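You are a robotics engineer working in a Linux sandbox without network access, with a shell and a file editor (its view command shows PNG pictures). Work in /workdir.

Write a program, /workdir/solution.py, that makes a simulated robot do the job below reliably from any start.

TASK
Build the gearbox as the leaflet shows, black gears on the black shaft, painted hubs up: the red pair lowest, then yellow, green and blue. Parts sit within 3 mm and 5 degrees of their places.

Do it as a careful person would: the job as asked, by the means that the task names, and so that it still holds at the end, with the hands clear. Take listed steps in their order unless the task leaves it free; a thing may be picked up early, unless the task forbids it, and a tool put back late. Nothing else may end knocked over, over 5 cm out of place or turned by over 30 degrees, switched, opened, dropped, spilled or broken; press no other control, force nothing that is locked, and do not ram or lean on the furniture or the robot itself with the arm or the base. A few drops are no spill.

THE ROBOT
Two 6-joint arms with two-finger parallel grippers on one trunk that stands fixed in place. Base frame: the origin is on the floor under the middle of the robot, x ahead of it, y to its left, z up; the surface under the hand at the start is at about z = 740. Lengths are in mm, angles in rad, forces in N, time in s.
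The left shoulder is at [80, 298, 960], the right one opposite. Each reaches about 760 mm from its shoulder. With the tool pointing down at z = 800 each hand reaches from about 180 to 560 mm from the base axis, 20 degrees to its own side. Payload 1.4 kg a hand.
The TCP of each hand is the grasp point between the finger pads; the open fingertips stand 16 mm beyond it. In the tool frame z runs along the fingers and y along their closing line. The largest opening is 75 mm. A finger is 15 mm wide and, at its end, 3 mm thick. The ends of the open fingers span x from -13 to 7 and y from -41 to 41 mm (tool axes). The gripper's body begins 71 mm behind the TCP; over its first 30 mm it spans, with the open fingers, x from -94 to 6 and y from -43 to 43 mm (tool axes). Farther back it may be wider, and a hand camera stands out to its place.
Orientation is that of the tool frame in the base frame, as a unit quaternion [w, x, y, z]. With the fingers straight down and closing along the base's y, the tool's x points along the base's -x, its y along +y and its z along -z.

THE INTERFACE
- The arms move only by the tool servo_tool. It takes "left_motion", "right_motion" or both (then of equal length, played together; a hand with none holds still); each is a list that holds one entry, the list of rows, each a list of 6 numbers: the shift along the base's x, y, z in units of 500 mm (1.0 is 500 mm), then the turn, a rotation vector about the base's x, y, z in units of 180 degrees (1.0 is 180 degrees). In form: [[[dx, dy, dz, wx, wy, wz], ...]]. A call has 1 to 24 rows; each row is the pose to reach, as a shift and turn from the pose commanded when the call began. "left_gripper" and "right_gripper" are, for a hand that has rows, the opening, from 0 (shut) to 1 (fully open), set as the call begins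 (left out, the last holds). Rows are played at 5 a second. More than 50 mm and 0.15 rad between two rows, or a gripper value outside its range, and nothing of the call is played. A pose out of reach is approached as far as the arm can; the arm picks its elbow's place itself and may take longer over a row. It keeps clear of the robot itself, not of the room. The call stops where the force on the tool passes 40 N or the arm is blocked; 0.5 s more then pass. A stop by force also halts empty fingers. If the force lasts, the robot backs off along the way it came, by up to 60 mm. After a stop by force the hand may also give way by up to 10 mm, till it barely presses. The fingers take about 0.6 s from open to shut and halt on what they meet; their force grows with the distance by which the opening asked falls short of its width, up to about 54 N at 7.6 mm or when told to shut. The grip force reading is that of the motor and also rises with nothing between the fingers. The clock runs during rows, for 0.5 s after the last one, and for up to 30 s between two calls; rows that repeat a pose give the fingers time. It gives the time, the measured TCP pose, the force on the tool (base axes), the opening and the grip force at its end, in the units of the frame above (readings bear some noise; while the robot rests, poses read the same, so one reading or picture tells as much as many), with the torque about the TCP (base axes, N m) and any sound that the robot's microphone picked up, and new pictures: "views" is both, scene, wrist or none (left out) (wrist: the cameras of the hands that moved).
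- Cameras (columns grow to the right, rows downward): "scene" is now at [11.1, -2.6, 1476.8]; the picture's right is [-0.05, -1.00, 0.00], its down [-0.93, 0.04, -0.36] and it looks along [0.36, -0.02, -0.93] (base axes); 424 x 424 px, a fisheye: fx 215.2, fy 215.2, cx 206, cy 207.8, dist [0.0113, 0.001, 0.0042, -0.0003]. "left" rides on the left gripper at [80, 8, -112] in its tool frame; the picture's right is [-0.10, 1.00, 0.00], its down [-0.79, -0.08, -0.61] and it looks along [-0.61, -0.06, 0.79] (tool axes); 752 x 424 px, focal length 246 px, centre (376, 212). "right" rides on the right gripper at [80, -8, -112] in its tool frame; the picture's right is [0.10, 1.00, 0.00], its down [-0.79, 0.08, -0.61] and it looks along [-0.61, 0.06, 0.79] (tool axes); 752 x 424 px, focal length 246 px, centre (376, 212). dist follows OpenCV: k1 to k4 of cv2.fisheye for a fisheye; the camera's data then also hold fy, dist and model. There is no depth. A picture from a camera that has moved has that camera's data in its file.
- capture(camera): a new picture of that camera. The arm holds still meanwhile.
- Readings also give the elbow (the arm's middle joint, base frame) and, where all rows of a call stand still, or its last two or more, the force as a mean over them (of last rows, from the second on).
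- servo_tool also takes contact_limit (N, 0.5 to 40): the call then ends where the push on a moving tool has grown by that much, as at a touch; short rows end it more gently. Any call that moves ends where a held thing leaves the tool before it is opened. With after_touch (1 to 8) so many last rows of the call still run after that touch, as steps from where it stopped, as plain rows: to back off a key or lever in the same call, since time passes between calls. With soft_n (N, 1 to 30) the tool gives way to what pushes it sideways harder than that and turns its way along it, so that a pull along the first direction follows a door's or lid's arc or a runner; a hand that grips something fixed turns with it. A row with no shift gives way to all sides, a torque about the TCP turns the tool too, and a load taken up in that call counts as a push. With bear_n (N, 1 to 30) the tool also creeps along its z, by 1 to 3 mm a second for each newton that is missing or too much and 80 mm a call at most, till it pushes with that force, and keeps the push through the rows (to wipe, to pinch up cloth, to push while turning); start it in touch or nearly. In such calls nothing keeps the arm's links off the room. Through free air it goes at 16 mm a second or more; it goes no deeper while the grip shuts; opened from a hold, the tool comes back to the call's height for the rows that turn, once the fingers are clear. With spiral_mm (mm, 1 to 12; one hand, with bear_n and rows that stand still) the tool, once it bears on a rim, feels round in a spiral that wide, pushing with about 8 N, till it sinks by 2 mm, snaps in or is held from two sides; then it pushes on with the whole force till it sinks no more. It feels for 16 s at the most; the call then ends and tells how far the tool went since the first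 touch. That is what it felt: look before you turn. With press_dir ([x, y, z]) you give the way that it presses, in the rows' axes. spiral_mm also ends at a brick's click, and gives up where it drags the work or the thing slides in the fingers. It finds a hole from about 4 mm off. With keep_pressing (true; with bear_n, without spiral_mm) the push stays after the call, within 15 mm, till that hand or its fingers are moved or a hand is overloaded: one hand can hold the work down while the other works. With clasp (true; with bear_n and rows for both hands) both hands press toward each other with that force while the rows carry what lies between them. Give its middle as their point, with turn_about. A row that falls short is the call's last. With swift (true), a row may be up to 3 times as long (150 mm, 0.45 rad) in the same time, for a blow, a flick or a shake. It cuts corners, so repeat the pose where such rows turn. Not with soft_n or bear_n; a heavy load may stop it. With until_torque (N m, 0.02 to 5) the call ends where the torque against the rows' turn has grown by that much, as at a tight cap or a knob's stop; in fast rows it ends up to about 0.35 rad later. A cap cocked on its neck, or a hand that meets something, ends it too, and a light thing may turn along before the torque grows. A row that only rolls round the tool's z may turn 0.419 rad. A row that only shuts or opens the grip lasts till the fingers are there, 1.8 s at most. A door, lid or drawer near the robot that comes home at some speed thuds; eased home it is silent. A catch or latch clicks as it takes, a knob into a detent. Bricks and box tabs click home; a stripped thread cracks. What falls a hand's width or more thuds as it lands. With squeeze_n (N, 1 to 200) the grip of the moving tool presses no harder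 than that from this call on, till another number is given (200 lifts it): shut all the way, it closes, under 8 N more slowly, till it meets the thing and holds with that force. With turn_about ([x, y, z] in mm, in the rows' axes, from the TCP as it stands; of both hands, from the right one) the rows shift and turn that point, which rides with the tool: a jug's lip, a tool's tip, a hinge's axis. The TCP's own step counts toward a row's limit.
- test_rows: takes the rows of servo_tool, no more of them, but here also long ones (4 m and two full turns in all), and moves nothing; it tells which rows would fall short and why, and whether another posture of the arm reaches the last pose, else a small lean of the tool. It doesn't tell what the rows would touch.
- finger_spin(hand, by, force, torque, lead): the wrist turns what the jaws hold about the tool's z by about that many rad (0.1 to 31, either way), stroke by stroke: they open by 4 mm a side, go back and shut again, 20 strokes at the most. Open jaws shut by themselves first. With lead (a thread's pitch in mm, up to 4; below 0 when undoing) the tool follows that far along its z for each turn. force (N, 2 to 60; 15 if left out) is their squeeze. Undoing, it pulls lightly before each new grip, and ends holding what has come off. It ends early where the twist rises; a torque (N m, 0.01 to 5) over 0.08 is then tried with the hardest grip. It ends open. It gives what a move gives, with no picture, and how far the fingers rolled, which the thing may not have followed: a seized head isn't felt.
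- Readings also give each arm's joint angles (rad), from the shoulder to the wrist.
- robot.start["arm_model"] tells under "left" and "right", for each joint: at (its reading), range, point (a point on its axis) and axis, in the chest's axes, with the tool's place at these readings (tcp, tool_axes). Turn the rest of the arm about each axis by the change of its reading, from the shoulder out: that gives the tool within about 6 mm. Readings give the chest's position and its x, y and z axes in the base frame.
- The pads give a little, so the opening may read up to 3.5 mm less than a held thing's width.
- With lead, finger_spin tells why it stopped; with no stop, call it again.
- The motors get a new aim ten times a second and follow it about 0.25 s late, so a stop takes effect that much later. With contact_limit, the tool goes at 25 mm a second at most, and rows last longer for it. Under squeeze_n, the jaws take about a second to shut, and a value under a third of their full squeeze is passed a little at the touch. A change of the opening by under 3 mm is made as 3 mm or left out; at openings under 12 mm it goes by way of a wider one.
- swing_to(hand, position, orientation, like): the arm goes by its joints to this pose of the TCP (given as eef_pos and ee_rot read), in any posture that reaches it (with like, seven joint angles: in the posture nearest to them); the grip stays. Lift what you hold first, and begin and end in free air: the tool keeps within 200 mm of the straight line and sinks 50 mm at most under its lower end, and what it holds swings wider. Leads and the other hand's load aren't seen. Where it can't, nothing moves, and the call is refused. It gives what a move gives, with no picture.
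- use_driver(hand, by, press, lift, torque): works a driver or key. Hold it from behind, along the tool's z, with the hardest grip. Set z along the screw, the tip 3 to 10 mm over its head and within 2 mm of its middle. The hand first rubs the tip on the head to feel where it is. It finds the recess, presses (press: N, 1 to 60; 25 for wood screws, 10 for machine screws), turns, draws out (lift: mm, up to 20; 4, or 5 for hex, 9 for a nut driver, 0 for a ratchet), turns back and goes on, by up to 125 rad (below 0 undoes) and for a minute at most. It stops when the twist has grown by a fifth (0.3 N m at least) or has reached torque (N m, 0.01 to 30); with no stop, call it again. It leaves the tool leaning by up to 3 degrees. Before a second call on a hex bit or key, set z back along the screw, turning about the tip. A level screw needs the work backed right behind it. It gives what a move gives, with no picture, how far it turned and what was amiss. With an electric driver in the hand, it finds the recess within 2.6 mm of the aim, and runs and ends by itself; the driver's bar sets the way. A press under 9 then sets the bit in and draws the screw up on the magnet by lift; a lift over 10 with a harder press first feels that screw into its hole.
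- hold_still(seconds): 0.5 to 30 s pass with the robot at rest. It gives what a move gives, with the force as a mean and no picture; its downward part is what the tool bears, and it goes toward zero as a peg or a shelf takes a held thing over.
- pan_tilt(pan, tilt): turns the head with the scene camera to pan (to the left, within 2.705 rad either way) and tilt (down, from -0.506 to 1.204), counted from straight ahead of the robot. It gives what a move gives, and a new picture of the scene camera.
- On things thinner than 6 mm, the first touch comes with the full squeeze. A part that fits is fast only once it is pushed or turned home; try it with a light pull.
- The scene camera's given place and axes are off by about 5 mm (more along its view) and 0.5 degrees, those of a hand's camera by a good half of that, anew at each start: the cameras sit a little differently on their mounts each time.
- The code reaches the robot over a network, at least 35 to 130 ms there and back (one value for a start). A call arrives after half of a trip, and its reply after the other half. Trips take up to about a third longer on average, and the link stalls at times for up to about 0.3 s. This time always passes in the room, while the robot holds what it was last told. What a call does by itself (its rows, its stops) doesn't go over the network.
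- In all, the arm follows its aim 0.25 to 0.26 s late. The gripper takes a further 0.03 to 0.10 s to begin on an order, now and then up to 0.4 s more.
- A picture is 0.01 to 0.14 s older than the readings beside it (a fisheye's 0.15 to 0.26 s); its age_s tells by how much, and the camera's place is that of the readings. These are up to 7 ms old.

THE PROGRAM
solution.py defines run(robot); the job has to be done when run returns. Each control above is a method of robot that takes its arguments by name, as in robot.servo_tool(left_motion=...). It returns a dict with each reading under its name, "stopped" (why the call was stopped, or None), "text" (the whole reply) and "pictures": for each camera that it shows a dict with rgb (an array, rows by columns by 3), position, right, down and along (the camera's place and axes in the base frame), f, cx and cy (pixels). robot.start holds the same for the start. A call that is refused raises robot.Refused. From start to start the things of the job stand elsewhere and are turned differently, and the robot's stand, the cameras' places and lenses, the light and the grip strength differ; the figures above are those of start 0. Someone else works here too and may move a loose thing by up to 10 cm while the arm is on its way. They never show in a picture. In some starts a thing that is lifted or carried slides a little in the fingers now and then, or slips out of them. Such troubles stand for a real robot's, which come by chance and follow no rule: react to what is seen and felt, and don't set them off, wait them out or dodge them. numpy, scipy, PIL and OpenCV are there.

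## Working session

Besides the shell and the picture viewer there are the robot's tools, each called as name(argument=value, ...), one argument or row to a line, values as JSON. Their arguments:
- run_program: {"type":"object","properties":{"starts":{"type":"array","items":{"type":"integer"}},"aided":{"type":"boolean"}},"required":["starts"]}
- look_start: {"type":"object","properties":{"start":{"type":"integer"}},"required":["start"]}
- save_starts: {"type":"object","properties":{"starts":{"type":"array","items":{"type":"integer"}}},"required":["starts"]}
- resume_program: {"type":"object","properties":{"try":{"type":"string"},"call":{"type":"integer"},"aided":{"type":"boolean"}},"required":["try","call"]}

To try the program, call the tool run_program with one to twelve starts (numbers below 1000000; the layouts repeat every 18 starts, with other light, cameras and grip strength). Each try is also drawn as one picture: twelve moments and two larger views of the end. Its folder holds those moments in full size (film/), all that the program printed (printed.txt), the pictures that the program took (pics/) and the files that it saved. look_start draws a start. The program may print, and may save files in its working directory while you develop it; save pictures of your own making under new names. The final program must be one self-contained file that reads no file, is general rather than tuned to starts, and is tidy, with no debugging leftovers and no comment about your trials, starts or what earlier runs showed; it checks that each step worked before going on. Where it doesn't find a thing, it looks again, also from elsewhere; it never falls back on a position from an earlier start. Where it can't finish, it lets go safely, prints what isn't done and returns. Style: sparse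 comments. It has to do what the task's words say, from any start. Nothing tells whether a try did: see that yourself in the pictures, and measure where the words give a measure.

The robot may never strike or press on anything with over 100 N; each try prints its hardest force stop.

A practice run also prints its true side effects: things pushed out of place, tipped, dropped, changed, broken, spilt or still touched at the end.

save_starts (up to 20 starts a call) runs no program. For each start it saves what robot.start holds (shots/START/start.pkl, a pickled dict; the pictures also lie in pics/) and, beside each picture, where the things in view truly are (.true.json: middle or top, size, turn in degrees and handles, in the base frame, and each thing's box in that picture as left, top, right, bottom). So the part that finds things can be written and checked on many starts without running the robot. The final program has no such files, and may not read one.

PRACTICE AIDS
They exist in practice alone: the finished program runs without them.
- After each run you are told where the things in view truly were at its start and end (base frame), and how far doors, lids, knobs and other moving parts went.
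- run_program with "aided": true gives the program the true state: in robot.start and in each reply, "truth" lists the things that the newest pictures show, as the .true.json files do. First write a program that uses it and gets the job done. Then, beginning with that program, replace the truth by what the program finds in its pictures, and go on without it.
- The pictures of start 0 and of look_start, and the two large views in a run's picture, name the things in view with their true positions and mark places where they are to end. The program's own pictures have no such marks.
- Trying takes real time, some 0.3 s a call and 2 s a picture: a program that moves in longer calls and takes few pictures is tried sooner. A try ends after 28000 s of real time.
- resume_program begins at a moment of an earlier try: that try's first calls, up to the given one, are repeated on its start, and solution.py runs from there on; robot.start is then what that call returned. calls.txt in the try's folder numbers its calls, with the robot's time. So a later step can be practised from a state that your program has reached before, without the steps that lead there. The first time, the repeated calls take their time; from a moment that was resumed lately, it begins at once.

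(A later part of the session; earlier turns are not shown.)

```bash
cd /workdir; cat dev/detect.py; cat dev/plan.py
```

```text
import cv2
import numpy as np
from kin import *
from vision import *
from parts import *
from harness import STATE  # DBG

# Ranges of warmth, hue and log brightness, in a picture balanced on the wooden board.
COLOURS = [('steel', (-0.1, 0.41), (-0.08, 0.08), (-1.2, 9)), ('steel', (0.04, 0.24), (-0.155, 0), (-0.9, -0.25)),
           ('black', (-0.2, 0.38), (-0.1, 0.12), (-9, -0.5)), ('black', (-0.3, 0.66), (-0.14, 0.3), (-9, -1.15)),
           ('black', (-9, 9), (-9, 9), (-9, -1.65)),
           ('red', (0.1, 9), (0.14, 9), (-0.85, 9)), ('yellow', (0.3, 9), (-9, -0.05), (-0.2, 9)),
           ('yellow', (0.6, 9), (-9, -0.07), (-0.9, 9)),
           ('green', (-0.3, 0.25), (-9, -0.3), (-0.85, 9)), ('blue', (-9, -0.1), (0, 9), (-0.7, 9)),
           ('brass', (0.6, 9), (-0.18, -0.035), (-0.8, 0.5))]
ZONE = (-225.0, 185.0, 490.0)


def ground_level(x):
    level = np.full(x.shape[:-1], TABLE)
    for near, far, half, top in ((*BOARD, 0), BASE):
        level[(x[..., 0] > near) & (x[..., 0] < far) & (np.abs(x[..., 1]) < half)] = top
    return level


def evidence(view):
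    """For each pixel and stuff, from -1 to 1, how surely it shows that stuff."""
    if view.maps is None:
        board = np.stack(np.meshgrid(np.arange(-175, 146, 8.0), np.arange(-415, 416, 8.0), 0.0), -1).reshape(-1, 3)
        wood = view.sample(view.img, view.project(board[view.shows(board) & (ground_level(board) == 0)]))
        wood = wood[wood[:, 0] > 1.25 * wood[:, 2]]
        c = view.img / np.float32(np.median(wood, 0) / [1.2, 1, 0.68] if len(wood) > 20 else 130)
        light = c.mean(-1) + np.float32(0.04)
        traits = [c @ np.float32([0.9, 0, -0.9]) / light, c @ np.float32([0.66, -1.11, 0.45]) / light, np.log(light)]
        depth = dict.fromkeys(STUFFS, -9.0)
        for name, *ranges in COLOURS:
            inside = [np.minimum(t - low, high - t) / soft for t, (low, high), soft in zip(traits, ranges, (0.035, 0.025, 0.15))]
            depth[name] = np.maximum(depth[name], np.min(inside, 0))
        for name in PAINTS:
            depth[name] = cv2.dilate(np.float32(depth[name]), np.ones((3, 1)))
        # A gear's back has no paint near it; that of a black one may shine grey.
        unpainted = -np.max([depth[name] for name in PAINTS], 0)
        depth['bare steel'] = np.minimum(depth['steel'], unpainted)
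        depth['bare black'] = np.minimum(np.maximum(depth['black'], np.minimum(depth['steel'], 0.45)), unpainted)
        view.maps = np.stack([np.tanh(depth[name]) for name in STUFFS], -1).astype(np.float16)
    return view.maps


def solid_hull(foot, axis, radius, height):
    return np.concatenate([circle(foot + z * axis, radius, ANY, 12, axis)[:, 0] for z in (0, height)])


def part_hulls(part):
    return [solid_hull(*solid) for solid in part.solids(-2.5)]


def leaflet_hull(foot):
    return carry(foot, np.array([[x, y, z] for x, z in ((-3, 0), (150, 265), (190, 0)) for y in (-216, 216)], float))


def fixture_hulls():
    corners = np.array([[BASE[0], -BASE[2], 0], [BASE[0], BASE[2], 0], [BASE[1], BASE[2], 0], [BASE[1], -BASE[2], 0]])
    sides = [np.r_[solid_hull(a, UP, 2, BASE[3]), solid_hull(b, UP, 2, BASE[3])] for a, b in zip(corners, np.roll(corners, 1, 0))]
    return [housing_hull(), *sides, *[solid_hull(*solid) for solid in fixture_solids() if solid[3] > 15]]


def resting(kind, x):
    """Poses of a part lowered onto the ground, from rows of x, y, heading and tilt."""
    turn = about(UP, x[:, 2]) @ about(LEFT, x[:, 3])
    m = pose(x[:, :2] @ np.eye(3)[:2] - turn @ kind.middle, turn)
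    points = carry(m, np.r_[kind.skin[:, :3], Part(kind, None).outline()])
    m[:, 2, 3] += (ground_level(points) - points[..., 2]).max(1)
    return m


def tipped(kind, x):
    """Rows of x, y, heading and tilt, with the flat discs among them tipped over any edge that they overhang."""
    x, lean = x.copy(), np.radians(np.arange(70, 3, -1.0))
    flat = np.abs(np.sin(x[:, 3])) < 1e-6
    for near, far, half, step in ((*BOARD, -TABLE), BASE):
        out = x[:, :2] - np.clip(x[:, :2], [near, -half], [far, half])
        beyond = np.linalg.norm(out, axis=1)
        overhang = (step / np.sin(lean) - kind.radius) * np.cos(lean) + 5 * np.sin(lean)
        tilt = np.interp(beyond, overhang, lean)
        rows = flat & (beyond > 0) & (beyond < kind.radius * np.cos(tilt) + 1)
        x[rows, 2], x[rows, 3] = np.arctan2(out[rows, 1], out[rows, 0]), x[rows, 3] + tilt[rows]
    return x


class Finder:
    """Scores poses of parts by the colours in some views; pixels of things already known do not count."""

    def __init__(self, views, hulls, solids=()):
        self.views, self.open, self.solids = views, [view.blind == 0 for view in views], list(solids)
        self.random = np.random.default_rng(0)
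        for view, free in zip(views, self.open):
            table = np.array([[x, y, TABLE] for x in np.linspace(-222, 400, 30) for y in np.linspace(-560, 560, 50)])
            free &= view.outline([table[(table - view.eye) @ view.axes[:, 2] > 20]]) > 0
        self.explain(hulls)

    def explain(self, hulls):
        for view, free in zip(self.views, self.open):
            free &= view.outline(hulls, 1) == 0

    def probe(self, k, x, stuff):
        """The evidence at points x in the k-th view, and how much a square millimetre counts there."""
        view = self.views[k]
        u, v = np.moveaxis(np.rint(view.project(x)).astype(int), -1, 0)
        rows, columns = self.open[k].shape
        inside = (u >= 0) & (u < columns) & (v >= 0) & (v < rows)
        low = x[..., 2] < 0
        inside[low] &= ground_level(x[low] + (view.eye - x[low]) * x[low, 2:] / (x[low, 2:] - view.eye[2])) < 0
        u, v = u * inside, v * inside
        nearness = np.minimum(260 ** 2 / np.sum((x - view.eye) ** 2, -1), 1.3)
        return evidence(view)[v, u, stuff], nearness * (inside & self.open[k][v, u])

    def top_view(self, x, stuff):
        found, weight = np.array([self.probe(k, x, STUFFS.index(stuff)) for k in range(len(self.views))]).swapaxes(0, 1)
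        return np.sum((found + 1) * weight, 0) / (2 * weight.sum(0) + 0.5)

    def leaflet(self):
        """The pose of the foot of the leaflet, which leans back behind the board."""
        paper = self.top_view(np.stack(np.meshgrid(np.arange(100, 340, 2.0), np.arange(-500, 500, 2.0), TABLE, indexing='ij'), -1)[:, :, 0], 'steel')
        along = np.linspace(-205, 205, 24)
        marks = np.array([[x, y, 0, sign] for x, sign in ((3, 1), (-3, -1), (-8, -0.5)) for y in along]
                         + [[x, s * y, 0, sign] for s in (1, -1) for y, sign in ((206, 1), (216, -1)) for x in (3, 7)])
        x, y, turn = np.meshgrid(np.arange(165, 270, 2.0), np.arange(-200, 200, 4.0), np.radians(np.arange(-18, 19)))
        feet = pose(np.c_[x.ravel(), y.ravel(), np.full(x.size, TABLE)], about(UP, turn.ravel()))
        cells = np.clip(np.rint((carry(feet, marks[:, :3])[..., :2] - [100, -500]) / 2).astype(int), 0, np.array(paper.shape) - 1)
        return feet[np.argmax(paper[cells[..., 0], cells[..., 1]] @ marks[:, 3])]

    def score(self, kind, poses):
        """How well parts at these poses match, from -1 to 1, and how many full views' worth of them is seen."""
        samples, n = np.r_[kind.skin, kind.halo], len(kind.skin)
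        x, normals = carry(poses, samples[:, :3]), samples[:, 3:6] @ np.swapaxes(poses[:, :3, :3], 1, 2)
        total, seen = np.zeros((2, len(poses)))
        for k, view in enumerate(self.views):
            rows = view.inside(poses[:, :3, 3], -40)
            if rows.any():
                found, weight = self.probe(k, x[rows], samples[:, 6].astype(int))
                facing = np.sum(unit(view.eye - x[rows]) * normals[rows], -1)
                body = weight[:, :n] * np.maximum(facing[:, :n], 0) * kind.skin[:, 7] / (0.25 * kind.skin[:, 7].sum())
                beside = weight[:, n:] * np.maximum(0.5 - np.abs(facing[:, n:]), 0)
                spill = np.sum(np.maximum(found[:, n:], 0) * beside, 1) / (beside.sum(1) + 0.1)
                total[rows] += np.sum(found[:, :n] * body, 1) - 0.7 * spill * body.sum(1)
                seen[rows] += body.sum(1)
        return total / (seen + 0.15 + 0.05 * len(self.views)), seen

    def taken(self, x):
        """Which places lie within a thing already known."""
        discs = np.array([[*(foot + axis * h / 2)[:2], r] for foot, axis, r, h in self.solids]).reshape(-1, 3)
        return np.any(np.linalg.norm(x[:, None, :2] - discs[:, :2], axis=-1) < discs[:, 2] + 3, 1)

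    def seeds(self, kind, allowed):
        """The places where the kind's stuffs show most."""
        cell = 2.5
        grid = np.stack(np.meshgrid(np.arange(ZONE[0], ZONE[1], cell), np.arange(-ZONE[2], ZONE[2], cell), [0.0], indexing='ij'), -1)[:, :, 0]
        grid[..., 2], ok, out = ground_level(grid), allowed(grid), []
        body = [(kind.stuff, z) for z in ((kind.radius, 0.7 * kind.height) if kind.long else (min(kind.height, 8),))]
        for stuff, z in body + [(STUFFS[int(s)], 11) for s in np.unique(kind.skin[:, 6]) if STUFFS[int(s)] not in (kind.stuff, 'bare steel')]:
            heat = np.zeros(ok.shape)
            heat[ok] = self.top_view(grid[ok] + UP * z, stuff)
            heat = cv2.GaussianBlur(heat, (0, 0), min(0.5 * kind.radius, 7) / cell)
            peaks = np.argwhere((heat == cv2.dilate(heat, np.ones((9, 9)))) & (heat > 0.06))
            out += [grid[i, j, :2] for i, j in sorted(peaks, key=lambda p: -heat[tuple(p)])[:5]]
        return np.array(out).reshape(-1, 2)

    def polish(self, kind, at, vague=2.5):
        """Fits a pose to the edges. Returns a merit from colours and edges, the share of edges found, and the pose."""
        part = Part(kind, at)
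        views = sorted([view for view in self.views if view.shows(part.centre[None])[0] or len(self.views) < 3],
                       key=lambda view: np.linalg.norm(view.eye - part.centre))[:4]
        spread = doubt([vague, vague, 0.5], [0.3, 0.3, vague]) if part.level else doubt([vague, vague, 0.7], [2, 2, 4])
        share = fit_part(part, views, spread, self.solids, (7, 5, 3, 2, 1.5) if vague > 1 else (3, 2, 1.5))
        if share < 0.4:
            part.at = at
        quality = self.score(kind, part.at[None])[0][0]
        credit = 0.4 if kind.paint and part.tilt > 90 else 0.8
        return quality + credit * max(share - 0.4, 0), share, part.at if kind is PLATE else aligned(part.at, at)

    def search(self, kind, allowed, hint=()):
        """The best resting pose of a part of this kind, and its merit."""
        seeds = np.r_[self.seeds(kind, allowed), np.reshape(hint, (-1, 2))]
        if not len(seeds):
            return -1.0, None
        count, reach = 50 if kind.radius < 40 else 400, 0.15 * max(kind.height, 2 * kind.radius)

        def poses(x):
            return resting(kind, x if kind.long or kind is PLATE else tipped(kind, x))

        def slanting(x):
            return np.abs(np.sin(2 * x[:, 3])) > 1e-6

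        def rarity(x):
            return 0.1 * slanting(x) + 0.15 * (kind is DOWEL) * (x[:, 4] > 1) + 2 * (self.taken(x) | ~allowed(x))

        x = np.array([[*seed, 0, tilt, tilt] for seed in seeds for tilt in np.radians(kind.tilts)])
        for keep, scale in zip((4, 3, 2, 2, 1, 1, 1, 1), (1, 0.7, 0.5, 0.35, 0.25, 0.15, 0.1, 0.06)):
            spread = [reach, reach, 4 if scale == 1 else 0.7, 0, 0] + np.outer(slanting(x), [0, 0, 0, 0.3, 0])
            steps = self.random.normal(size=(len(x), count // 2 if len(x) > 20 else count, 5)) * scale * spread[:, None]
            steps[:, 0] = 0
            tries = (x[:, None] + steps).reshape(-1, 5)
            merits = (self.score(kind, poses(tries))[0] - rarity(tries)).reshape(len(x), -1)
            x, merit = tries.reshape(steps.shape)[np.arange(len(x)), merits.argmax(1)], merits.max(1)
            order = np.argsort(-merit)
            order = order[merit[order] > merit.max() - 0.35 - scale]
            x = np.concatenate([x[order][x[order, 4] == tilt][:keep] for tilt in np.unique(x[:, 4])])
        found = [self.polish(kind, at) for at in poses(x)]
        STATE['families'] = ['%d:%.2f/%.2f' % (np.degrees(r[4]), f[0], f[1]) for r, f in zip(x, found)]  # DBG
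        merit, upright = np.array([f[0] for f in found]) - rarity(x), np.array([f[2][2, 2] for f in found])
        best = np.argmax(merit - 0.05 * (upright < 0.5) - 0.15 * (upright < -0.5) * (kind.paint is not None))
        return merit[best], found[best][2]

    def find(self, kinds, allowed, least):
        """A part for each of these kinds that shows well enough, the surest first."""
        def candidate(kind):
            merit, at = self.search(kind, allowed)
            return merit, at, kind, None if at is None else self.score(kind, at[None])[0][0]

        out, best = [], [candidate(kind) for kind in kinds]
        while best:
            best.sort(key=lambda b: b[0] + 0.1 * np.log(b[2].skin[:, 7].sum()))
            merit, at, kind, quality = best.pop()
            if merit > least and abs(self.score(kind, at[None])[0][0] - quality) > 0.05:
                best.append(candidate(kind))
            elif merit > least:
                out.append(Part(kind, at))
                out[-1].doubted = merit < 0.4 or out[-1].tilt > 2
                out[-1].merit = merit; log('found', kind.name, merit, out[-1].centre, out[-1].tilt)  # DBG
                self.explain(part_hulls(out[-1]))
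                self.solids += out[-1].solids()
        return out
import numpy as np
from kin import *
from vision import *
from parts import *
from detect import *

SAFE_HEIGHT = 128.0


def box_points(low, high, step):
    """Points on the faces of a box."""
    grid = np.stack(np.meshgrid(*[np.linspace(a, b, int((b - a) / step) + 2) for a, b in zip(low, high)]), -1).reshape(-1, 3)
    return grid[np.any((grid == low) | (grid == high), 1)]


def hand_points(opening):
    """Points on the hand in the tool frame."""
    finger = []
    for z in (15.5, 13, 9, 4, -1, -6, -12, -19, -27, -36, -46, -55):
        back, front, thick = (np.interp(-z, -FINGER[:, 0], FINGER[:, k]) for k in (1, 2, 3))
        finger += [[x, opening / 2 + y, z] for x in np.linspace(back, front, int((front - back) / 11) + 2) for y in (0, thick)]
    motor = [[-44 + 30 * np.cos(t), 30 * np.sin(t), z] for t in np.arange(10) * np.pi / 5 for z in (-115, -135, -155, -180, -205)]
    stalk = [[x, y, -115 - 0.15 * x] for x in range(-10, 70, 14) for y in (-12, 12)]
    return np.concatenate([finger, np.multiply(finger, [1, -1, 1]), box_points([-94, -48, -100], [10, 48, -57], 16),
                           motor, stalk, box_points([72, -24, -138], [100, 24, -106], 14)])


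def fixture_posts():
    rim = np.array([[x, s * y] for s in (1, -1) for x, y in RIM[::s]])
    wall = np.concatenate([np.linspace(a, b, int(np.linalg.norm(b - a) / 6) + 1, endpoint=False) for a, b in zip(rim, rim[1:])])
    return np.array([[*foot[:2], r + 0.4, h + 0.4] for foot, _, r, h in fixture_solids()]
                    + [[0, s * SEAT_Y, 23.4, SEAT_TOP] for s in (1, -1)] + [[x, y, 3, RIM_TOP] for x, y in wall]
                    + [[x, y, 4, 6] for x in range(-82, -35, 11) for y in RAILS_Y])


def gap(side, above):
    return np.where((side > 0) & (above > 0), np.hypot(side, above), np.maximum(side, above))


def ground_gap(x, leaflet):
    """Distance of points from the table, the board, the housing's base and the leaflet."""
    out = x[..., 2] - TABLE
    for near, far, half, top in ((*BOARD, 0), BASE):
        side = np.maximum(np.maximum(near - x[..., 0], x[..., 0] - far), np.abs(x[..., 1]) - half)
        out = np.minimum(out, gap(side, x[..., 2] - top))
    x = carry(inverse(leaflet).astype(x.dtype), x)
    return np.minimum(out, gap(np.abs(x[..., 1]) - 220, 0.5 * x[..., 2] - 0.87 * x[..., 0] - 4))


def crowding(hands, opening, posts, leaflet):
    """A cost for each hand pose: zero with room all round, infinite where the hand would touch."""
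    points = hand_points(opening)
    lever = np.linalg.norm(points * [1, 0, 1] - PAD, axis=1)
    x = carry(hands, points).astype(np.float32)
    ratio = (ground_gap(x, leaflet) / (1 + 0.08 * lever)).min(1)
    low, high = x.min((0, 1)) - 25, x.max((0, 1)) + 25
    posts = posts[np.all((posts[:, :2] + posts[:, 2:3] > low[:2]) & (posts[:, :2] - posts[:, 2:3] < high[:2]), 1)].astype(np.float32)
    for i in np.flatnonzero(ratio > 0.3):
        near = x[i, :, 2] < posts[:, 3].max(initial=-99) + 20
        if near.any():
            p = x[i, near, None]
            side = np.hypot(p[..., 0] - posts[:, 0], p[..., 1] - posts[:, 1]) - posts[:, 2]
            need = (1 + 0.08 * lever[near])[:, None]
            ratio[i] = min(ratio[i], (gap(side / (need + 3), (p[..., 2] - posts[:, 3]) / need)).min())
    return np.where(ratio > 0.3, 12 * np.maximum(1 - ratio, 0) ** 2, np.inf)


def strain(arm, hands):
    """A cost for each hand pose: small in easy postures, infinite out of reach."""
    q, room = arm.joints(hands), arm.room(hands)
    awkward = 0.25 * (q[..., 4] - np.pi / 2) ** 2 + 0.08 * q[..., 5] ** 2 + 0.6 * (1 + hands[..., 2, 2])
    return np.where(room > 0, awkward + 150 * np.maximum(0.16 - room, 0) ** 2, np.inf)


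def open_to(width):
    return np.minimum(width + 13, 75.0)


def best_hands(arm, places, extra, tools, openings, around, rise=25):
    """For each grasp the cheapest hand pose, and its cost, with the part at one of these places (each with an extra cost)."""
    hands = places[None] @ tools[:, None]
    cost = np.where((hands[..., 2, 2] < -0.4) & (np.abs(hands[..., 2, 1]) < 0.7), extra + 2 * hands[..., 2, 1] ** 2, np.inf)
    for height in (0, rise):
        ok = np.isfinite(cost)
        if ok.any():
            cost[ok] += strain(arm, shifted(hands[ok], UP * height)) / 2
    best, chosen, grasp = np.full(len(tools), np.inf), hands[:, 0].copy(), np.arange(len(tools))
    for k in np.argsort(cost, 1).T:
        todo = cost[grasp, k] < best - 0.03
        for opening in np.unique(openings[todo]):
            g = np.flatnonzero(todo & (openings == opening))
            total = cost[g, k[g]] + crowding(hands[g, k[g]], opening, *around)
            g, total = g[total < best[g]], total[total < best[g]]
            best[g], chosen[g] = total, hands[g, k[g]]
    return best, chosen


def free_spots(board, posts, discs):
    """Free places on the board for a footprint of discs (x, y, radius): between the arms and ahead of each."""
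    grid = np.stack(np.meshgrid(np.arange(BOARD[0], BOARD[1], 6), np.arange(-BOARD[2], BOARD[2], 6)), -1).reshape(-1, 2)
    x = grid[:, None] + discs[:, :2]
    inside = (np.minimum(x - [BOARD[0], -BOARD[2]], [BOARD[1], BOARD[2]] - x).min(-1) - discs[:, 2]).min(1) > 11
    grid, x = grid[inside], x[inside]
    room = np.linalg.norm(x - np.clip(x, [BASE[0], -BASE[2]], [BASE[1], BASE[2]]), axis=-1)
    for post in posts:
        room = np.minimum(room, np.hypot(x[..., 0] - post[0], x[..., 1] - post[1]) - post[2])
    room = (room - discs[:, 2]).min(1)
    tight = 8 * np.maximum(40 - room, 0) + 1e4 * (room < 8)
    ideals = carry(inverse(board), np.array([[400.0, y, 0] for y in (0, 260, -260)]))
    return [grid[np.argmin(np.linalg.norm(grid - ideal[:2], axis=1) + tight)] for ideal in ideals]


def stations(kind, board, posts, level_only):
    """Ways to set a part down for a new grasp: its poses at rest, and slanting ones from which it falls that way."""
    turns, out = np.radians(np.arange(0, 360, 15.0)), []
    if kind is PLATE:
        for turn in about(UP, turns[::2]):
            discs = np.array([[*(turn @ foot)[:2], r] for foot, _, r, _ in kind.solids()[::2]])
            out += [(pose([[*spot, 0]], turn),) * 2 for spot in free_spots(board, posts, discs)[:2]]
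        return out
    for spot in free_spots(board, posts, np.array([[0, 0, max(kind.radius, kind.height / 2)]])):
        def poses(headings, tilts):
            return resting(kind, np.array([[*spot, h + half, np.radians(-t if half else t)] for h in headings for t in tilts for half in (0, np.pi)]))

        out.append((poses(turns[:12], [0]), poses(turns, [1] if kind.long else [10, 20, 30])))
        if not level_only:
            out += [(poses([h], [90]), poses([h], [78, 102])) for h in turns[::3]]
    return out


def falls(places):
    """The cost of letting a part go at a slant."""
    return 2 * np.abs(np.sin(2 * np.arccos(np.clip(places[:, 2, 2], -1, 1))))


class Move:
    """An arm takes a part at the pose start with this grasp and brings it to end: its own place, or one on the way that it rests at."""

    def __init__(self, arm, tool, width, start, end, rest):
        self.arm, self.tool, self.width, self.start, self.end, self.rest = arm, tool, width, start, end, rest


def plan_move(arms, part, step, around, shake):
    """The first move of the cheapest way to the part's place, or None. shake(n) varies the costs of the grasps."""
    kind = part.kind
    tools, widths, own = kind.grasps()
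    own = own + shake(len(tools))

    def table(places, extra=0.0, wanted=None, openings=open_to(widths), rise=25):
        cost, hands = np.full((len(arms), len(tools)), np.inf), np.zeros((len(arms), len(tools), 4, 4))
        for k, arm in enumerate(arms):
            g = np.arange(len(tools)) if wanted is None else np.flatnonzero(wanted[k])
            if len(g):
                cost[k, g], hands[k, g] = best_hands(arm, places, extra, tools[g], openings[g], around, rise)
        return cost, hands

    def into_place(wanted):
        cost, hands = table(*step.places(), wanted, widths + 6, step.depth + 10)
        return cost + 2 * own, hands

    def set_down(rest, slanting):
        take, hands = table(rest)
        drop, others = table(slanting, falls(slanting), ~np.isfinite(take))
        return take, np.minimum(take, drop) + own + 2.5, np.where(np.isfinite(take)[..., None, None], hands, others)

    pick, grips = table(part.at @ kind.spins)
    ways = [(*into_place(np.isfinite(pick) & (kind.long or part.tilt < 8)), None)]
    if (pick + ways[0][0]).min() > 4.5:
        options = stations(kind, arms[0].board, around[0], part.tilt < 60)
        takes, puts, ends = zip(*[set_down(*option) for option in options])
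        ready = [take if kind.long or rest[0, 2, 2] > 0.9 else take + np.inf for take, (rest, _) in zip(takes, options)]
        to_go = np.min(ready + into_place(np.isfinite(ready).any(0))[0], (1, 2))
        for _ in range(2):
            to_go = np.minimum(to_go, np.min(takes + np.min(puts + to_go[:, None, None], 0), (1, 2)))
        ways += [(put + more, hands, rest[0]) for put, more, hands, (rest, _) in zip(puts, to_go, ends, options)]
    cost, hands, rest = min(ways, key=lambda way: (pick + way[0]).min())
    k, g = np.unravel_index((pick + cost).argmin(), cost.shape)
    log('plan', arms[k].name, 'cost', (pick + cost)[k, g], 'pick', pick[k, g], 'pitch', np.degrees(np.arctan2(tools[g, 0, 2], -tools[g, 2, 2])), 'width', widths[g], 'own', own[g], 'via', None if rest is None else rest[:3, 2:].T.ravel())  # DBG
    if np.isfinite((pick + cost)[k, g]):
        return Move(arms[k], tools[g], widths[g], grips[k, g] @ inverse(tools[g]), hands[k, g] @ inverse(tools[g]), rest)
    return None
```

```bash
cd /workdir; cat tmp/ds.py tmp/dr.py tmp/chk.py tmp/ed.py dev/harness.py dev/dbg.py; cat tmp/driver.py; cat tmp/build.py
```

```text
import sys,os,pickle,glob; sys.path.insert(0,'/workdir/dev'); os.environ['OFFLINE']='1'
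from harness import *
from job import *
import cv2
KINDS={s.kind.name:s.kind for s in leaflet_steps()}
def load(run,n=12):
    V=pickle.load(open(f'/workdir/runs/{run}/views.pkl','rb'))[:n]
    for v in V:
        v.img=v.img.astype(np.float32); v.maps=None
        if v.share<.7: locate_camera(v,doubt(1,.2),fixture_solids())
    L=pickle.load(open(f'/workdir/runs/{run}/log.pkl','rb'))[:18]; T={}
    for _,_,r in L:
        for t in r.get('truth') or []: T[(t['name'],tuple(np.round(np.array(t['centre'])/15)))]=t
    o=np.array([t['centre'] for t in T.values() if t['name']=='main shaft'][0])-[105,150,50]; out=[]
    for t in T.values():
        k=KINDS.get(NAMES.get(t['name'],t['name']))
        if k is None: continue
        c=np.array(t['centre'])-o; tilt=[v for kk,v in t.items() if 'tilt' in kk or 'tip' in kk]; tilt=tilt[0] if tilt else 0
        f=c.copy(); f[2]=t['foot_top_z'][0]-754
        p=Part(k,pose(f) if k is not PLATE else pose(f-[0,21,0],about(UP,np.pi/2))); p.ttilt=tilt; p.true=c+[0,0,.5]; out.append(p)
    return V,out
RUNS=sorted(os.path.basename(d) for d in glob.glob('/workdir/runs/016_*'))+['015_start0']
def crop(v,x,half=45,size=150):
    uv=v.project(np.array([x],float))[0]; r=half*v.f/((x-v.eye)@v.axes[:,2]); s=size/2/r
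    M=np.array([[-s,0,size/2+s*uv[0]],[0,-s,size/2+s*uv[1]]]); return cv2.warpAffine(v.img.astype(np.uint8),M,(size,size),flags=cv2.INTER_CUBIC)
def sheet(ims,cols,f='/workdir/tmp/a.png'):
    ims=list(ims)
    while len(ims)%cols: ims.append(ims[0]*0)
    cv2.imwrite(f,np.vstack([np.hstack(ims[i:i+cols]) for i in range(0,len(ims),cols)])[...,::-1])
def views_of(run): return pickle.load(open(f'/workdir/runs/{run}/views.pkl','rb'))
import functools
@functools.lru_cache(None)
def log_of(run): return pickle.load(open(f'/workdir/runs/{run}/log.pkl','rb'))
@functools.lru_cache(None)
def picmap(run):
    L=log_of(run); off=L[1][2].get('call',1)-1
    calls=[k+off for k,(n,kw,r) in enumerate(L) if kw.get('views')=='wrist']
    F=sorted((f for f in glob.glob(f'/workdir/runs/{run}/pics/*.png') if 'scene' not in f and '/000_' not in f),key=lambda f:int(os.path.basename(f).split('_')[0]))
    return dict(zip(calls[::-1],F[::-1])) if off else dict(zip(calls,F))
def full(run,v,call=None):
    v=copy.copy(v); v.img=cv2.imread(picmap(run)[call or v.call])[...,::-1].astype(np.float32); v.maps=None
    v.blind=np.zeros(v.img.shape[:2],np.uint8); v.blind=v.outline(carry(v.hand,hand_hulls(v.width)),2); return v
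def view_at(run,call): return full(run,[v for v in views_of(run) if v.call==call][-1])
def bright(im,g=.7): return (255*(np.clip(im,0,255)/255)**g).astype(np.uint8)
import sys; sys.path.insert(0,'/workdir/tmp')
from chk import *
def truth(run,c):
    T=[t for _,_,r in log_of(run)[:c+1] for t in r.get('truth') or [] if t['name']=='shift drum'][-1]
    return T['centre']-STATE['origin'],([v for k,v in T.items() if 'tilt' in k or 'tip' in k]+[0])[0]
if __name__=='__main__':
  acc={}
  for run in ['025_start27','025_start39','025_start41','025_start43','025_start46','025_start47','024_start30','024_start26']:
    t=open(f'runs/{run}/dbg.txt').read(); c0=int(re.findall(r'\[(\d+)\] ===== shift',t)[0]); job=Job(R); restore(job,lastcp(run,c0))
    p=job.loose(DRUM)[0]; V=[full(run,v) for v in views_of(run) if v.call>c0][:1]
    fit_part(p,V,doubt([1,1,.01],[.3,.3,.1]))
    for v in V:
        for name,r,zs in (('bodylow',14,np.arange(16,23,.5)),('bodytop',14,np.arange(71,78,.5)),('pin4',4,np.arange(86,93,.5)),('pin3',3,np.arange(88,94,.5)),('pin2',2.2,np.arange(88,94,.5)),('foot4',4,np.arange(-2,5,.5)),('foot3',3,np.arange(-2,5,.5))):
            row=[]
            for z in zs:
                e=moved_edges(circle(UP*z,r,ANY,40),p.at); d=e[:,2]@unit((v.eye-p.centre)*[1,1,0]); e=e[d>.5] if z<40 else e[d<-.5]
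                row.append(v.strength(e).mean())
            acc.setdefault(name,(zs,[]))[1].append(row)
  for k,(zs,r) in acc.items():
    r=np.array(r); print(k,[float((zs@(w:=np.maximum(x-.85*x.max(),0))/w.sum()).round(1)) for x in r])
import sys,time; sys.path.insert(0,'/workdir/tmp')
from ds import *
import re,builtins,job as J
class R: start=pickle.load(open(sorted(glob.glob('/workdir/shots/*/start.pkl'))[0],'rb')); Refused=Exception
def lastcp(run,call):
    return max((f for f in glob.glob(f'runs/{run}/cp_*.pkl') if int(f.split('cp_')[1][:-4])<=call),key=lambda f:int(f.split('cp_')[1][:-4]))
builtins.log=lambda *a:None; builtins.truth_of=lambda *a:None
if __name__=='__main__':
  for run in sys.argv[1:]:
    t=open(f'runs/{run}/dbg.txt').read(); V={v.call:v for v in views_of(run)}
    calls=[int(m) for m in re.findall(r'\[(\d+)\] placed',t)]; hov=[int(m) for m in re.findall(r'\[(\d+)\] in hand',t)]
    pos=[];neg=[];seen=set()
    for c in calls:
        job=Job(R); restore(job,lastcp(run,c-1))
        st=[s for s in job.steps if not s.part][0]; k=job.steps.index(st)
        if k in seen: continue
        seen.add(k); p=job.loose(st.kind); 
        if not p: continue
        p=p[0]; st.part=p
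        pos.append('%.2f%s'%((r:=job.rests_at(st,[view_at(run,c)]))[0],'^' if r[1]>2 else ''))
        h=max(x for x in hov if x<c); st.depth=0.1 if st.kind is not DOWEL else st.depth
        neg.append('%.2f'%job.rests_at(st,[view_at(run,h)])[0])
    print(run,'+',' '.join(pos)); print(' '*len(run),'-',' '.join(neg))
def sub(f,a,b,n=1):
    f='/workdir/dev/'+f+'.py'
    s=open(f).read(); assert s.count(a)==n,(f,a,s.count(a)); open(f,'w').write(s.replace(a,b))
def between(f,a,b,new):
    f='/workdir/dev/'+f+'.py'
    s=open(f).read(); assert s.count(a)==1,(f,a,s.count(a)); i=s.index(a); j=s.index(b,i); open(f,'w').write(s[:i]+new+s[j:])
"""Development only: logging, recording, checkpoints, truth."""
import sys,os,re,glob,builtins,pickle,numpy as np,copy
np.set_printoptions(suppress=True,precision=2,linewidth=200)
STATE={'calls':0,'truth':{},'log':[],'clock':0}
def log(*a):
    if STATE.get('file') is None: STATE['file']=sys.stdout if os.environ.get('OFFLINE') else open('dbg.txt','w')
    print(re.sub(' +',' ',' '.join([f"[{STATE['calls']}]",*[f'{x:.2f}' if isinstance(x,(float,np.floating)) else str(x) for x in a]])),file=STATE['file'],flush=True)
class Recorder:
    def __init__(s,robot): s._r=robot; s.start=robot.start; s.Refused=robot.Refused; s.note(s.start,'start',{}); s.start={**s.start,'pictures':{**pickle.load(open(sorted(glob.glob('/workdir/shots/*/start.pkl'))[0],'rb'))['pictures'],**s.start.get('pictures',{})}} if s.start['clock']>1 else s.start
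    def note(s,r,name,kw):
        STATE['last']=r; r={k:v for k,v in r.items() if k!='pictures'}; r['call']=STATE['calls']; STATE['log'].append((name,kw,r))
        if STATE.get('origin') is None:
            for t in r.get('truth') or []:
                if t['name']=='main shaft': STATE['origin']=np.array(t['centre'])-[105,150,49.5]
    def __getattr__(s,name):
        def call(**kw):
            r=getattr(s._r,name)(**kw); STATE['calls']+=1; s.note(r,name,kw)
            if r.get('stopped'): log('STOPPED',r['stopped'],r['clock'])
            return r
        return call
def checkpoint(job):
    d=dict(arms=[{k:v for k,v in a.__dict__.items() if k not in('robot','reply')} for a in job.arms],leaflet=job.leaflet,in_hand=job.in_hand,held=job.parts.index(job.held) if job.held else None,holder=job.arms.index(job.holder) if job.holder else 0,calls=STATE['calls'],origin=STATE.get('origin'),
           parts=[(p.kind.name,{k:v for k,v in p.__dict__.items() if k!='kind'}) for p in job.parts],
           steps=[job.parts.index(s.part) if s.part in job.parts else None for s in job.steps])
    pickle.dump(d,open(f"cp_{STATE['calls']}.pkl",'wb')); log('checkpoint',STATE['last']['clock']); dump(job)
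def restore(job,f):
    import parts as P
    d=pickle.load(open(f,'rb')); STATE['calls']=d['calls']; STATE['origin']=d.get('origin')
    for a,x in zip(job.arms,d['arms']): a.__dict__.update(x)
    K={s.kind.name:s.kind for s in job.steps}
    job.parts=[]
    for n,x in d['parts']:
        p=P.Part(K[n],None); p.__dict__.update(x); job.parts.append(p)
    job.leaflet,job.in_hand,job.holder=d['leaflet'],d['in_hand'],job.arms[d['holder']]; job.held=None if d['held'] is None else job.parts[d['held']]
    for s,i in zip(job.steps,d['steps']): s.part=None if i is None else job.parts[i]
def dump(job):
    pickle.dump(STATE['log'],open('log.pkl','wb')); pickle.dump(STATE.setdefault('views',[]),open('views.pkl','wb'))
def keep_view(view):
    v=copy.copy(view); v.img=v.blind=v.maps=None; STATE.setdefault('views',[]).append(v)
    if v.share<.7 or np.abs(v.surprise[:3]).max()>2.5: log('view',len(STATE['views'])-1,v.arm,'share',v.share,v.surprise[:3],np.degrees(v.surprise[3:]))
def truth_of(part,what):
    for _,_,r in STATE['log'][::-1]:
        if r.get('truth') is not None: break
    T=[t for t in r.get('truth') or [] if NAMES.get(t['name'],t['name'])==part.kind.name]
    if T and STATE.get('origin') is not None:
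        t=min(T,key=lambda t:np.linalg.norm(np.array(t['centre'])-STATE['origin']-part.centre))
        log('   truth',what,(np.array(t['centre'])-STATE['origin']-part.centre).round(1),[v for k,v in t.items() if 'tilt' in k or 'tip' in k])
builtins.keep_view=keep_view; builtins.truth_of=truth_of
builtins.log=log; builtins.checkpoint=checkpoint
NAMES={'main shaft':'black shaft','output shaft':'silver shaft'}
for a,b,c in zip(('smallest','small','large','largest'),('largest','large','small','smallest'),('red','yellow','green','blue')):
    NAMES[a+' black gear']=f'black gear with the {c} hub'; NAMES[b+' silver gear']=f'silver gear with the {c} hub'
import cv2,numpy as np
def overlay(view,e,ok=None,sc=2,gam=.75):
    im=(255*(np.clip(view.img,0,255)/255)**gam).astype(np.uint8); im[view.blind>0]=im[view.blind>0]*.7+[0,0,40]
    im=cv2.resize(im,None,fx=sc,fy=sc,interpolation=cv2.INTER_CUBIC)
    if len(e):
        f,uv,n=view.match(e,1.5);p=view.project(e[:,0]);good=f&(np.linalg.norm(uv-p,axis=1)<.7)
        for k,u in enumerate(p):
            if ok is None or ok[k]: cv2.circle(im,tuple(np.rint((u+.5)*sc-.5).astype(int).tolist()),1 if sc>2 else 0,(0,255,0) if good[k] else (255,0,255),-1)
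    return np.ascontiguousarray(im[::-1,::-1])
def save(f,im): cv2.imwrite(f,im[...,::-1])
import sys,traceback,os,glob
os.environ['OPENBLAS_NUM_THREADS']='1'
sys.path.insert(0,'/workdir/dev')
from harness import *
from job import *
cv2.setNumThreads(1)
def run(robot):
    job=Job(Recorder(robot))
    try:
        if robot.start['clock']>1: restore(job,open('/workdir/tmp/resume.txt').read().strip())
        job.build(); job.finish()
    except Exception: traceback.print_exc(file=sys.stdout); log(traceback.format_exc())
    dump(job)
import re,ast,sys
HEAD='''"""Builds the gearbox from the loose parts on the board.

The hand cameras locate themselves on the board and its housing, find the parts, and check each one once it is in.
Lengths are in mm, angles in rad.
"""
import cv2
import numpy as np
from scipy.spatial.transform import Rotation as Rot
'''
TITLES=dict(kin='Poses and kinematics',vision='Cameras and the board',arm='One arm',parts='The parts',detect='Finding parts',plan='Choosing grasps',job='The job')
out=[HEAD]
for name,title in TITLES.items():
    L=[l for l in open(f'/workdir/dev/{name}.py').read().split('\n') if not l.endswith('# DBG') and not re.match(r'(import|from) ',l)]
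    out.append(f'\n# ---- {title} ----\n\n'+'\n'.join(L).strip('\n')+'\n')
src='\n'.join(out)
src=re.sub(r'\n{4,}','\n\n\n',src)
tree=ast.parse(src)
open(sys.argv[1] if len(sys.argv)>1 else '/workdir/solution.py','w').write(src)
names=[n.id for n in ast.walk(tree) if isinstance(n,ast.Name) and isinstance(n.ctx,ast.Load)]+[n.attr for n in ast.walk(tree) if isinstance(n,ast.Attribute) and isinstance(n.ctx,ast.Load)]
for n in ast.walk(tree):
    if isinstance(n,(ast.FunctionDef,ast.ClassDef)) and n.name not in names and n.name not in('run','__init__'): print('unused',n.name)
    if isinstance(n,ast.Attribute) and isinstance(n.ctx,ast.Store) and n.attr not in names: print('unused attr',n.attr)
    if isinstance(n,ast.FunctionDef):
        loads={m.id for m in ast.walk(n) if isinstance(m,ast.Name) and isinstance(m.ctx,ast.Load)}
        for m in ast.walk(n):
            if isinstance(m,ast.Name) and isinstance(m.ctx,ast.Store) and m.id not in loads and m.id!='_': print('unused local',n.name,m.id)
for n in tree.body:
    if isinstance(n,ast.Assign):
        for m in ast.walk(n):
            if isinstance(m,ast.Name) and isinstance(m.ctx,ast.Store) and m.id not in names: print('unused global',m.id)
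for w in ('log(','STATE','truth','keep_view','checkpoint'):
    for l in src.split('\n'):
        if re.search(r'(?<![.\w])'+re.escape(w),l): print('leftover',l)
print(src.count('\n'),'lines; longest',max(map(len,src.split('\n'))))
```

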